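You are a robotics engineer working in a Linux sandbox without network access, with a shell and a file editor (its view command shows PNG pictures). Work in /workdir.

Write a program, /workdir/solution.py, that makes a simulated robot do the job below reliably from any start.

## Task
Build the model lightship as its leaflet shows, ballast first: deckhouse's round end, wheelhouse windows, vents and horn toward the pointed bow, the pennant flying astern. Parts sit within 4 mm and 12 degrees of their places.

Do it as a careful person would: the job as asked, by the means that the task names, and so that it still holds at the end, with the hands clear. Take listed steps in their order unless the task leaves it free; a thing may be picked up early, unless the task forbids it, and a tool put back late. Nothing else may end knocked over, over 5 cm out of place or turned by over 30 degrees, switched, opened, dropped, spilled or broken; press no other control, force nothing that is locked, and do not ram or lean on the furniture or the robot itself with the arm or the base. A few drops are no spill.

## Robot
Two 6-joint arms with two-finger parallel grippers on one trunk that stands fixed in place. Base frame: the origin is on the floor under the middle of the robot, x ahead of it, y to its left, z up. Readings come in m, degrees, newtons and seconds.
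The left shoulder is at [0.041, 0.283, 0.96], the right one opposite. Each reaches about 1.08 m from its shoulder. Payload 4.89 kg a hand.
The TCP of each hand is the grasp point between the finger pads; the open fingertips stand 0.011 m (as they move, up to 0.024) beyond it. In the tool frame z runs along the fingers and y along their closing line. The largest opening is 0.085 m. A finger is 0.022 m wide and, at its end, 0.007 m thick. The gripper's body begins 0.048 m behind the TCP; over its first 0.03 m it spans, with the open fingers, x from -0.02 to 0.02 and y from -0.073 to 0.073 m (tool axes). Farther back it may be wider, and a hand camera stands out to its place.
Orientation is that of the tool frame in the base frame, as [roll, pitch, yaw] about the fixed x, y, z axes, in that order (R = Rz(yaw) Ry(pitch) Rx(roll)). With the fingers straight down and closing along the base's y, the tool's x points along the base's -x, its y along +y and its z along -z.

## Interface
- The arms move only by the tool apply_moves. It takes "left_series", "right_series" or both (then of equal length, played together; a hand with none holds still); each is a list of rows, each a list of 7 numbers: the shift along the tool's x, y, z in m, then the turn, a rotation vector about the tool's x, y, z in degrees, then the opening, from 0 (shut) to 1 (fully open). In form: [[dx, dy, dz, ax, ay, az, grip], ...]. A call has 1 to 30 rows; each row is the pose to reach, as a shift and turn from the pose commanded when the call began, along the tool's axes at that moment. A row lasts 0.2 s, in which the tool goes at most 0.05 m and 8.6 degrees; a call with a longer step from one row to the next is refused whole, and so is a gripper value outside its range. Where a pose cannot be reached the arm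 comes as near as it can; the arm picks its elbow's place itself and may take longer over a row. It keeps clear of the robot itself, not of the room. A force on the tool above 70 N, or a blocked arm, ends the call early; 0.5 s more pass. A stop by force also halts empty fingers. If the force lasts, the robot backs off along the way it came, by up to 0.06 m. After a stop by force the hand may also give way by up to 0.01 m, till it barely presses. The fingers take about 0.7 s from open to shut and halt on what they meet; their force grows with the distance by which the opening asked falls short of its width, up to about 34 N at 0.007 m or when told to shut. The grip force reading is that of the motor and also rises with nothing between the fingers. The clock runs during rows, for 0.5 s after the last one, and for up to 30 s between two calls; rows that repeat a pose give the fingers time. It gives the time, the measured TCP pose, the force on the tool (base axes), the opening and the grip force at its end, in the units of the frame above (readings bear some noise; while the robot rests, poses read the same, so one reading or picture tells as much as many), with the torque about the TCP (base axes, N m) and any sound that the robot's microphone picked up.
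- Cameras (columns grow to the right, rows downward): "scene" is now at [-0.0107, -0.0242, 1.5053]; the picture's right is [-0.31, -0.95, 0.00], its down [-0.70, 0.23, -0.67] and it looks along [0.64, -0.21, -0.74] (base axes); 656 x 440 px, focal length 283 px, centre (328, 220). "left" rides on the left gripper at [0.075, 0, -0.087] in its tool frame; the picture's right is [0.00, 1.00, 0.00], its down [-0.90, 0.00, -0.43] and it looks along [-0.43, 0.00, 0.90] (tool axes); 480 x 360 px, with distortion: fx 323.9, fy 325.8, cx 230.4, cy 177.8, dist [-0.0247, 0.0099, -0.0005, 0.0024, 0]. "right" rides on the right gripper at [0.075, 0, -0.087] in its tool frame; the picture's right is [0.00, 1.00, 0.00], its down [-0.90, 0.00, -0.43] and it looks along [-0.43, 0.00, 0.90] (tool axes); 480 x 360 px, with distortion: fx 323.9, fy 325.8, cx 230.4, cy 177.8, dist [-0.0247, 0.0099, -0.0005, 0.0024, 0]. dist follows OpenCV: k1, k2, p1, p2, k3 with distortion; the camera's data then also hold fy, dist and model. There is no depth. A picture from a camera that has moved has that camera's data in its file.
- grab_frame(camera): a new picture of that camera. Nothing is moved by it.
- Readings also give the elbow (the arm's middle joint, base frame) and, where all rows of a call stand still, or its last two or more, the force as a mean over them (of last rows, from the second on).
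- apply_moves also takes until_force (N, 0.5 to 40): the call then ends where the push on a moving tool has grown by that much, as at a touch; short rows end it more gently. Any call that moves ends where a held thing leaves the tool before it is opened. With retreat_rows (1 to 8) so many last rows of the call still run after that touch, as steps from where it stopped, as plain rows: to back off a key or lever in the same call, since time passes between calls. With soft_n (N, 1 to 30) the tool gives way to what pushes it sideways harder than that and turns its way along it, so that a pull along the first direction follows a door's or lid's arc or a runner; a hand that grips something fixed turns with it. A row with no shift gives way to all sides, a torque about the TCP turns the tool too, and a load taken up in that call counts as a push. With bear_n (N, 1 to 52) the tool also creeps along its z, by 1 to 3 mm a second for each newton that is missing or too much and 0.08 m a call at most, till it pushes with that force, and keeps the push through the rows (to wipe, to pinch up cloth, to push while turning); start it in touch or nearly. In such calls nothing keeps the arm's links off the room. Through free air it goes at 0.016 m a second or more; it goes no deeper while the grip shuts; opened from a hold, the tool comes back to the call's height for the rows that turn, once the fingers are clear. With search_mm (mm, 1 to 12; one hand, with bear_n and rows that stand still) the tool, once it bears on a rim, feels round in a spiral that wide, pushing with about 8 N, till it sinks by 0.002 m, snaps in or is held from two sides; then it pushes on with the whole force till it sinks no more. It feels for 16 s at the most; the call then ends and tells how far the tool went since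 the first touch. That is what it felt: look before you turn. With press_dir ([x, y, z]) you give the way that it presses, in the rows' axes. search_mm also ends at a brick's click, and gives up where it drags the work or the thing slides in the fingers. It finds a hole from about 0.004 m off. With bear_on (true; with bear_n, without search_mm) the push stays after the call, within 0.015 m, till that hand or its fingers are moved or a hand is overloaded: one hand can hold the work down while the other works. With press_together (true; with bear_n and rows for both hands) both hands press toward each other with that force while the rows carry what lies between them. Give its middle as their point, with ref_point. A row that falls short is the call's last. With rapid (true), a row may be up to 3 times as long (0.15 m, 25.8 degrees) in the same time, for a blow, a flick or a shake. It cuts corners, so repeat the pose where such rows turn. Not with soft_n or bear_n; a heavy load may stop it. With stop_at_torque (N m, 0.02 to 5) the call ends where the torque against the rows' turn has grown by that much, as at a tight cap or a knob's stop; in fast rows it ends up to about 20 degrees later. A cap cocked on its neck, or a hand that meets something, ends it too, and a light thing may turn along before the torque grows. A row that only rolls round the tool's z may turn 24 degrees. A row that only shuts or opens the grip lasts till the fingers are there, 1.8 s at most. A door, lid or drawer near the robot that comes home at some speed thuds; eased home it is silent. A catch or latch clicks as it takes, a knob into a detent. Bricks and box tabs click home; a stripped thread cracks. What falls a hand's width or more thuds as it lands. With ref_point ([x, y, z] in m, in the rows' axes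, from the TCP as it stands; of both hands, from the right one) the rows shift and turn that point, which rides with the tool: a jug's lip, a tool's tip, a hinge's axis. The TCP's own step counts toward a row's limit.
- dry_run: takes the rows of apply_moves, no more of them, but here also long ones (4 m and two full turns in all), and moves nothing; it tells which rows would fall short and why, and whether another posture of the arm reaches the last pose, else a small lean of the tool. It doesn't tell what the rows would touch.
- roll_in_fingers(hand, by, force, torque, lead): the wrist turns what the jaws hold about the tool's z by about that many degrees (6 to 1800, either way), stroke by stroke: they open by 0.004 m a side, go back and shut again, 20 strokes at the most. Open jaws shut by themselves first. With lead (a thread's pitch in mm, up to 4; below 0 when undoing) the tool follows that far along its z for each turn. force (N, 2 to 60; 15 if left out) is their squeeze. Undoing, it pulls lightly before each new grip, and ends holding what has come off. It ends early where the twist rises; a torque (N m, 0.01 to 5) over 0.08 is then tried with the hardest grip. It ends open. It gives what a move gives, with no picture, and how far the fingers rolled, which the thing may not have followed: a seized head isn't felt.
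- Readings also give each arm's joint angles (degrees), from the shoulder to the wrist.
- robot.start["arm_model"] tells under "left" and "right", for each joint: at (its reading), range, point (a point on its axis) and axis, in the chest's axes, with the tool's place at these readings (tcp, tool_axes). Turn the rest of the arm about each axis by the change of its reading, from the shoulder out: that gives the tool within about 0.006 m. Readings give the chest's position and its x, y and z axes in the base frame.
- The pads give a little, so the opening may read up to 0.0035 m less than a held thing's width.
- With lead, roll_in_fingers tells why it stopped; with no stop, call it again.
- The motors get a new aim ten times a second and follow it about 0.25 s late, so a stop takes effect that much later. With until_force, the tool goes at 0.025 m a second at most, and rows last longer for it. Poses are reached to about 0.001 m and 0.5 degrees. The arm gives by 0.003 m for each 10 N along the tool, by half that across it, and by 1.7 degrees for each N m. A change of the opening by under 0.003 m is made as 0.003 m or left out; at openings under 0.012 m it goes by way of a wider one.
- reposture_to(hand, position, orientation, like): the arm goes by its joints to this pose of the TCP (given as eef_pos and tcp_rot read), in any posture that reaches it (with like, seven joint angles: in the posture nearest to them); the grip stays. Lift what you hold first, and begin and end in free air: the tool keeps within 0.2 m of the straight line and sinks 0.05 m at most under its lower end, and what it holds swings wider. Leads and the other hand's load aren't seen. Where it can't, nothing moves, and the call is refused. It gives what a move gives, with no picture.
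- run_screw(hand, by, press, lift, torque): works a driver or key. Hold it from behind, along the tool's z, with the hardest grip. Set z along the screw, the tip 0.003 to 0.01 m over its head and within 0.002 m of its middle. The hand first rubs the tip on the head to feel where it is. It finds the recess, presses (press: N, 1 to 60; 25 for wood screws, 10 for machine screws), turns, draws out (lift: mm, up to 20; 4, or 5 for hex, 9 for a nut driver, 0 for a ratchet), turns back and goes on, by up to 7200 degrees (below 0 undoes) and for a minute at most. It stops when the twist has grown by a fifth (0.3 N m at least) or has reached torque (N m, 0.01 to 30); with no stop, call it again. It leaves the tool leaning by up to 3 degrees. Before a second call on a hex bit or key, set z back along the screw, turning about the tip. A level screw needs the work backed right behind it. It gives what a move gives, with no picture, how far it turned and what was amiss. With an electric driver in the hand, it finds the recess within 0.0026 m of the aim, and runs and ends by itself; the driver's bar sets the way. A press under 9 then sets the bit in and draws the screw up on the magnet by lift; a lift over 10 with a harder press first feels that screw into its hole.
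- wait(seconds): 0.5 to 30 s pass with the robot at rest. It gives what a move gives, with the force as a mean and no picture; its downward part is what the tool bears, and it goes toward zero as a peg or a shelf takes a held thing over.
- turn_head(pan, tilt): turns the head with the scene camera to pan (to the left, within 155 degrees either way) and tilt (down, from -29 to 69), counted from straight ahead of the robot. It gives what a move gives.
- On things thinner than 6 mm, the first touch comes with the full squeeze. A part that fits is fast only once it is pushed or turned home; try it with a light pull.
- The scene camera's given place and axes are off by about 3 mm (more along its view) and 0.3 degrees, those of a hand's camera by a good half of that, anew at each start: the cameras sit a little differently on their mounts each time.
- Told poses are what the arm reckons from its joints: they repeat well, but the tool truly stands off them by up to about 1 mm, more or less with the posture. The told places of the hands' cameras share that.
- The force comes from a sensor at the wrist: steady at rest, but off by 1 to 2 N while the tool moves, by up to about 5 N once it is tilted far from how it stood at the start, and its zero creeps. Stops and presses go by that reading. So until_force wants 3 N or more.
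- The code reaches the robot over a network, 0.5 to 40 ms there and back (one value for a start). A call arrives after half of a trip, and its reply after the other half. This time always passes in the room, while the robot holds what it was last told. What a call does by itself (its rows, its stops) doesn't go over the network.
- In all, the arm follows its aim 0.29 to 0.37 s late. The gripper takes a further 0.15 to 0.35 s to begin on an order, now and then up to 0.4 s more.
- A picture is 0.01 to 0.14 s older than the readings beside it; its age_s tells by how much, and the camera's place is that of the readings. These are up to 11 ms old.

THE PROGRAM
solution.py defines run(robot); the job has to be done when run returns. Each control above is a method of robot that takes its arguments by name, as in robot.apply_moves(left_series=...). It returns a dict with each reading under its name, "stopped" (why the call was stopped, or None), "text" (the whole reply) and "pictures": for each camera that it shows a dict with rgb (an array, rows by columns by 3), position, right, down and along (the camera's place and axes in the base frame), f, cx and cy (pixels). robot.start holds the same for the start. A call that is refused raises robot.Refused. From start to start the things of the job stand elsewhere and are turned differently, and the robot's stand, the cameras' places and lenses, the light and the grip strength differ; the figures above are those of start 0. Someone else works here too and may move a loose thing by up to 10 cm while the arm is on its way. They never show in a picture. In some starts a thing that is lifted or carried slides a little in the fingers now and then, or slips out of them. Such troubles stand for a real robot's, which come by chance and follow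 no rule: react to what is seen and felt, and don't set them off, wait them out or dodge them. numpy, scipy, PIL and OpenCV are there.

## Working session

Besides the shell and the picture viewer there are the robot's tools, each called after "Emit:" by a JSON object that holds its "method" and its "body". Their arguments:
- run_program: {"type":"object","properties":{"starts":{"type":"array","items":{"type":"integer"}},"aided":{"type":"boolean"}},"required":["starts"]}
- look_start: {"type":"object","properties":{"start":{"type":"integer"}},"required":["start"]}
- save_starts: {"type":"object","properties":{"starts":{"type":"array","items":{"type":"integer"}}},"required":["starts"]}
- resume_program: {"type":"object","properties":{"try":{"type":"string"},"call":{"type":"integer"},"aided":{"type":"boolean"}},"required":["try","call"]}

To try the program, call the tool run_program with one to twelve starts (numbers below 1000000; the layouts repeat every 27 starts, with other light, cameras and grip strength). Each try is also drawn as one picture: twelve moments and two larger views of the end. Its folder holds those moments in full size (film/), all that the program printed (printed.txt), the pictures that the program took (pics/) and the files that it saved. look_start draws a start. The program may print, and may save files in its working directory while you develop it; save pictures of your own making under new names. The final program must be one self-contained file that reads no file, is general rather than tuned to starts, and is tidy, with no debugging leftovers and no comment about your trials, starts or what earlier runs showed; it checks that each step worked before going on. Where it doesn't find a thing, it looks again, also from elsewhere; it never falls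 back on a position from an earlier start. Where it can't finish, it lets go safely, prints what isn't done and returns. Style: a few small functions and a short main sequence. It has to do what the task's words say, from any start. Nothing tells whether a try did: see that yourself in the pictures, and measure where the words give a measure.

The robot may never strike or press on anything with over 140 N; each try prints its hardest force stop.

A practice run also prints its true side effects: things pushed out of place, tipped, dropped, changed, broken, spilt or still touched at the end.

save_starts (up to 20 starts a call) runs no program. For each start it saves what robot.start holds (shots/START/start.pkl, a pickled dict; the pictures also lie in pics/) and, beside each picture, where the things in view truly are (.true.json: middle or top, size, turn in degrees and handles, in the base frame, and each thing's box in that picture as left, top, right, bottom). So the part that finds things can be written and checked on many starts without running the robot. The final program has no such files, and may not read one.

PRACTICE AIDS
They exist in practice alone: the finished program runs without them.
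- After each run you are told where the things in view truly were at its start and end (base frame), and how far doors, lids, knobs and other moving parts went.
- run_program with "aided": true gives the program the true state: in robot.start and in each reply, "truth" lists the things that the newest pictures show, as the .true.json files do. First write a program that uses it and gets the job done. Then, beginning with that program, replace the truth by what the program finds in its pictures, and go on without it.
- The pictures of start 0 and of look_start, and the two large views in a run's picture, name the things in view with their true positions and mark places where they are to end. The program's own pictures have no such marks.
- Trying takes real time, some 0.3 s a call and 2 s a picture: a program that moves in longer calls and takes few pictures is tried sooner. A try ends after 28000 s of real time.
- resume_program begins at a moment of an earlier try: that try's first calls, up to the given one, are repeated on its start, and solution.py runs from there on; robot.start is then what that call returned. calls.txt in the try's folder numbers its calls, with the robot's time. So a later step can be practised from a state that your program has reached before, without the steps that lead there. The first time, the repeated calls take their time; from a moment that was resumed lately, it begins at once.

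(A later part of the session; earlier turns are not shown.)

View /tmp/z371.png

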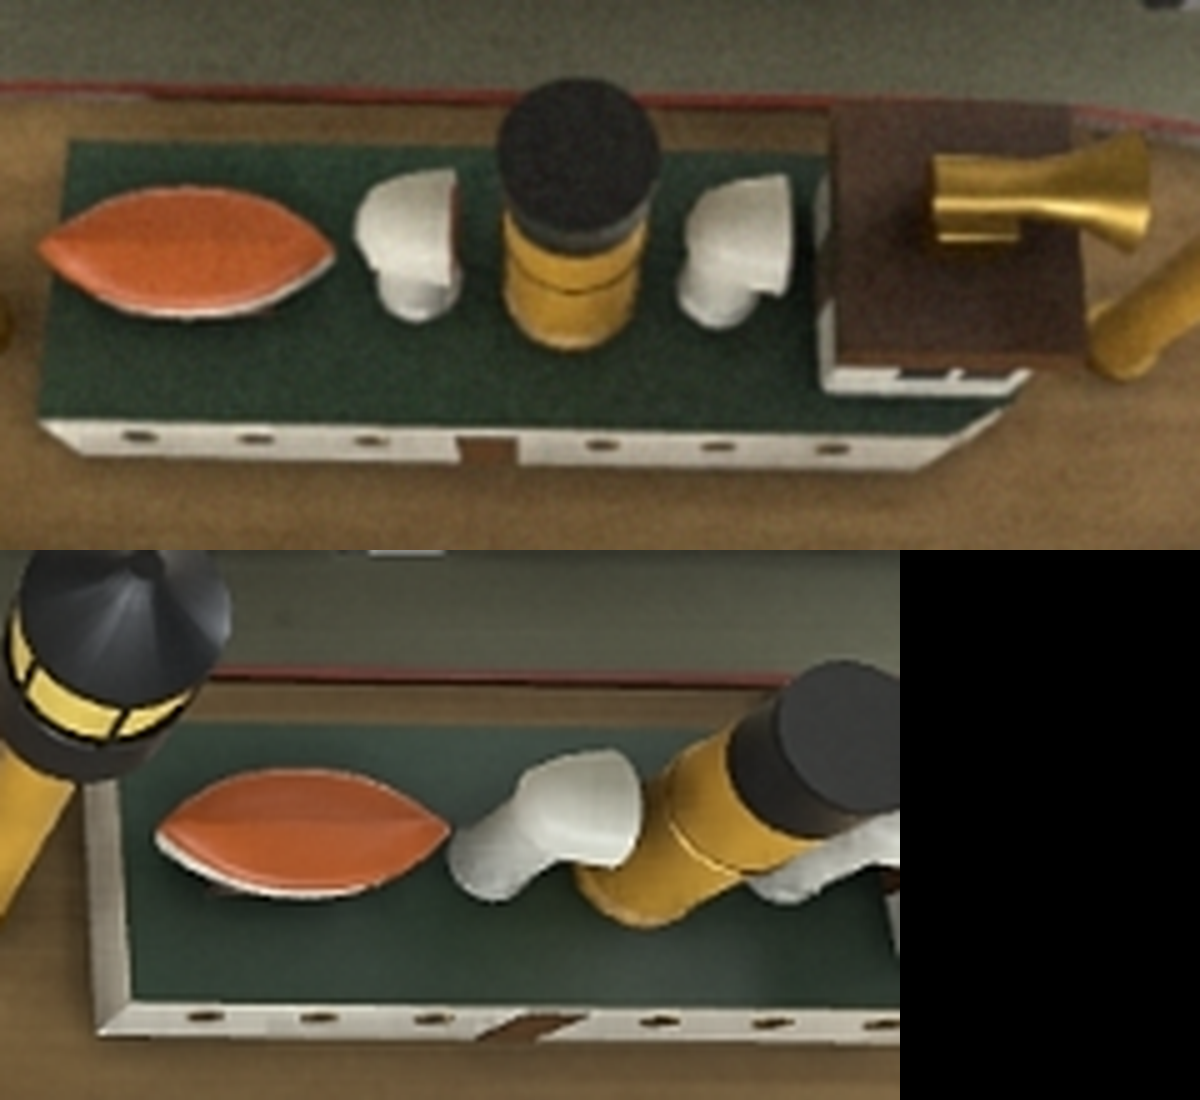

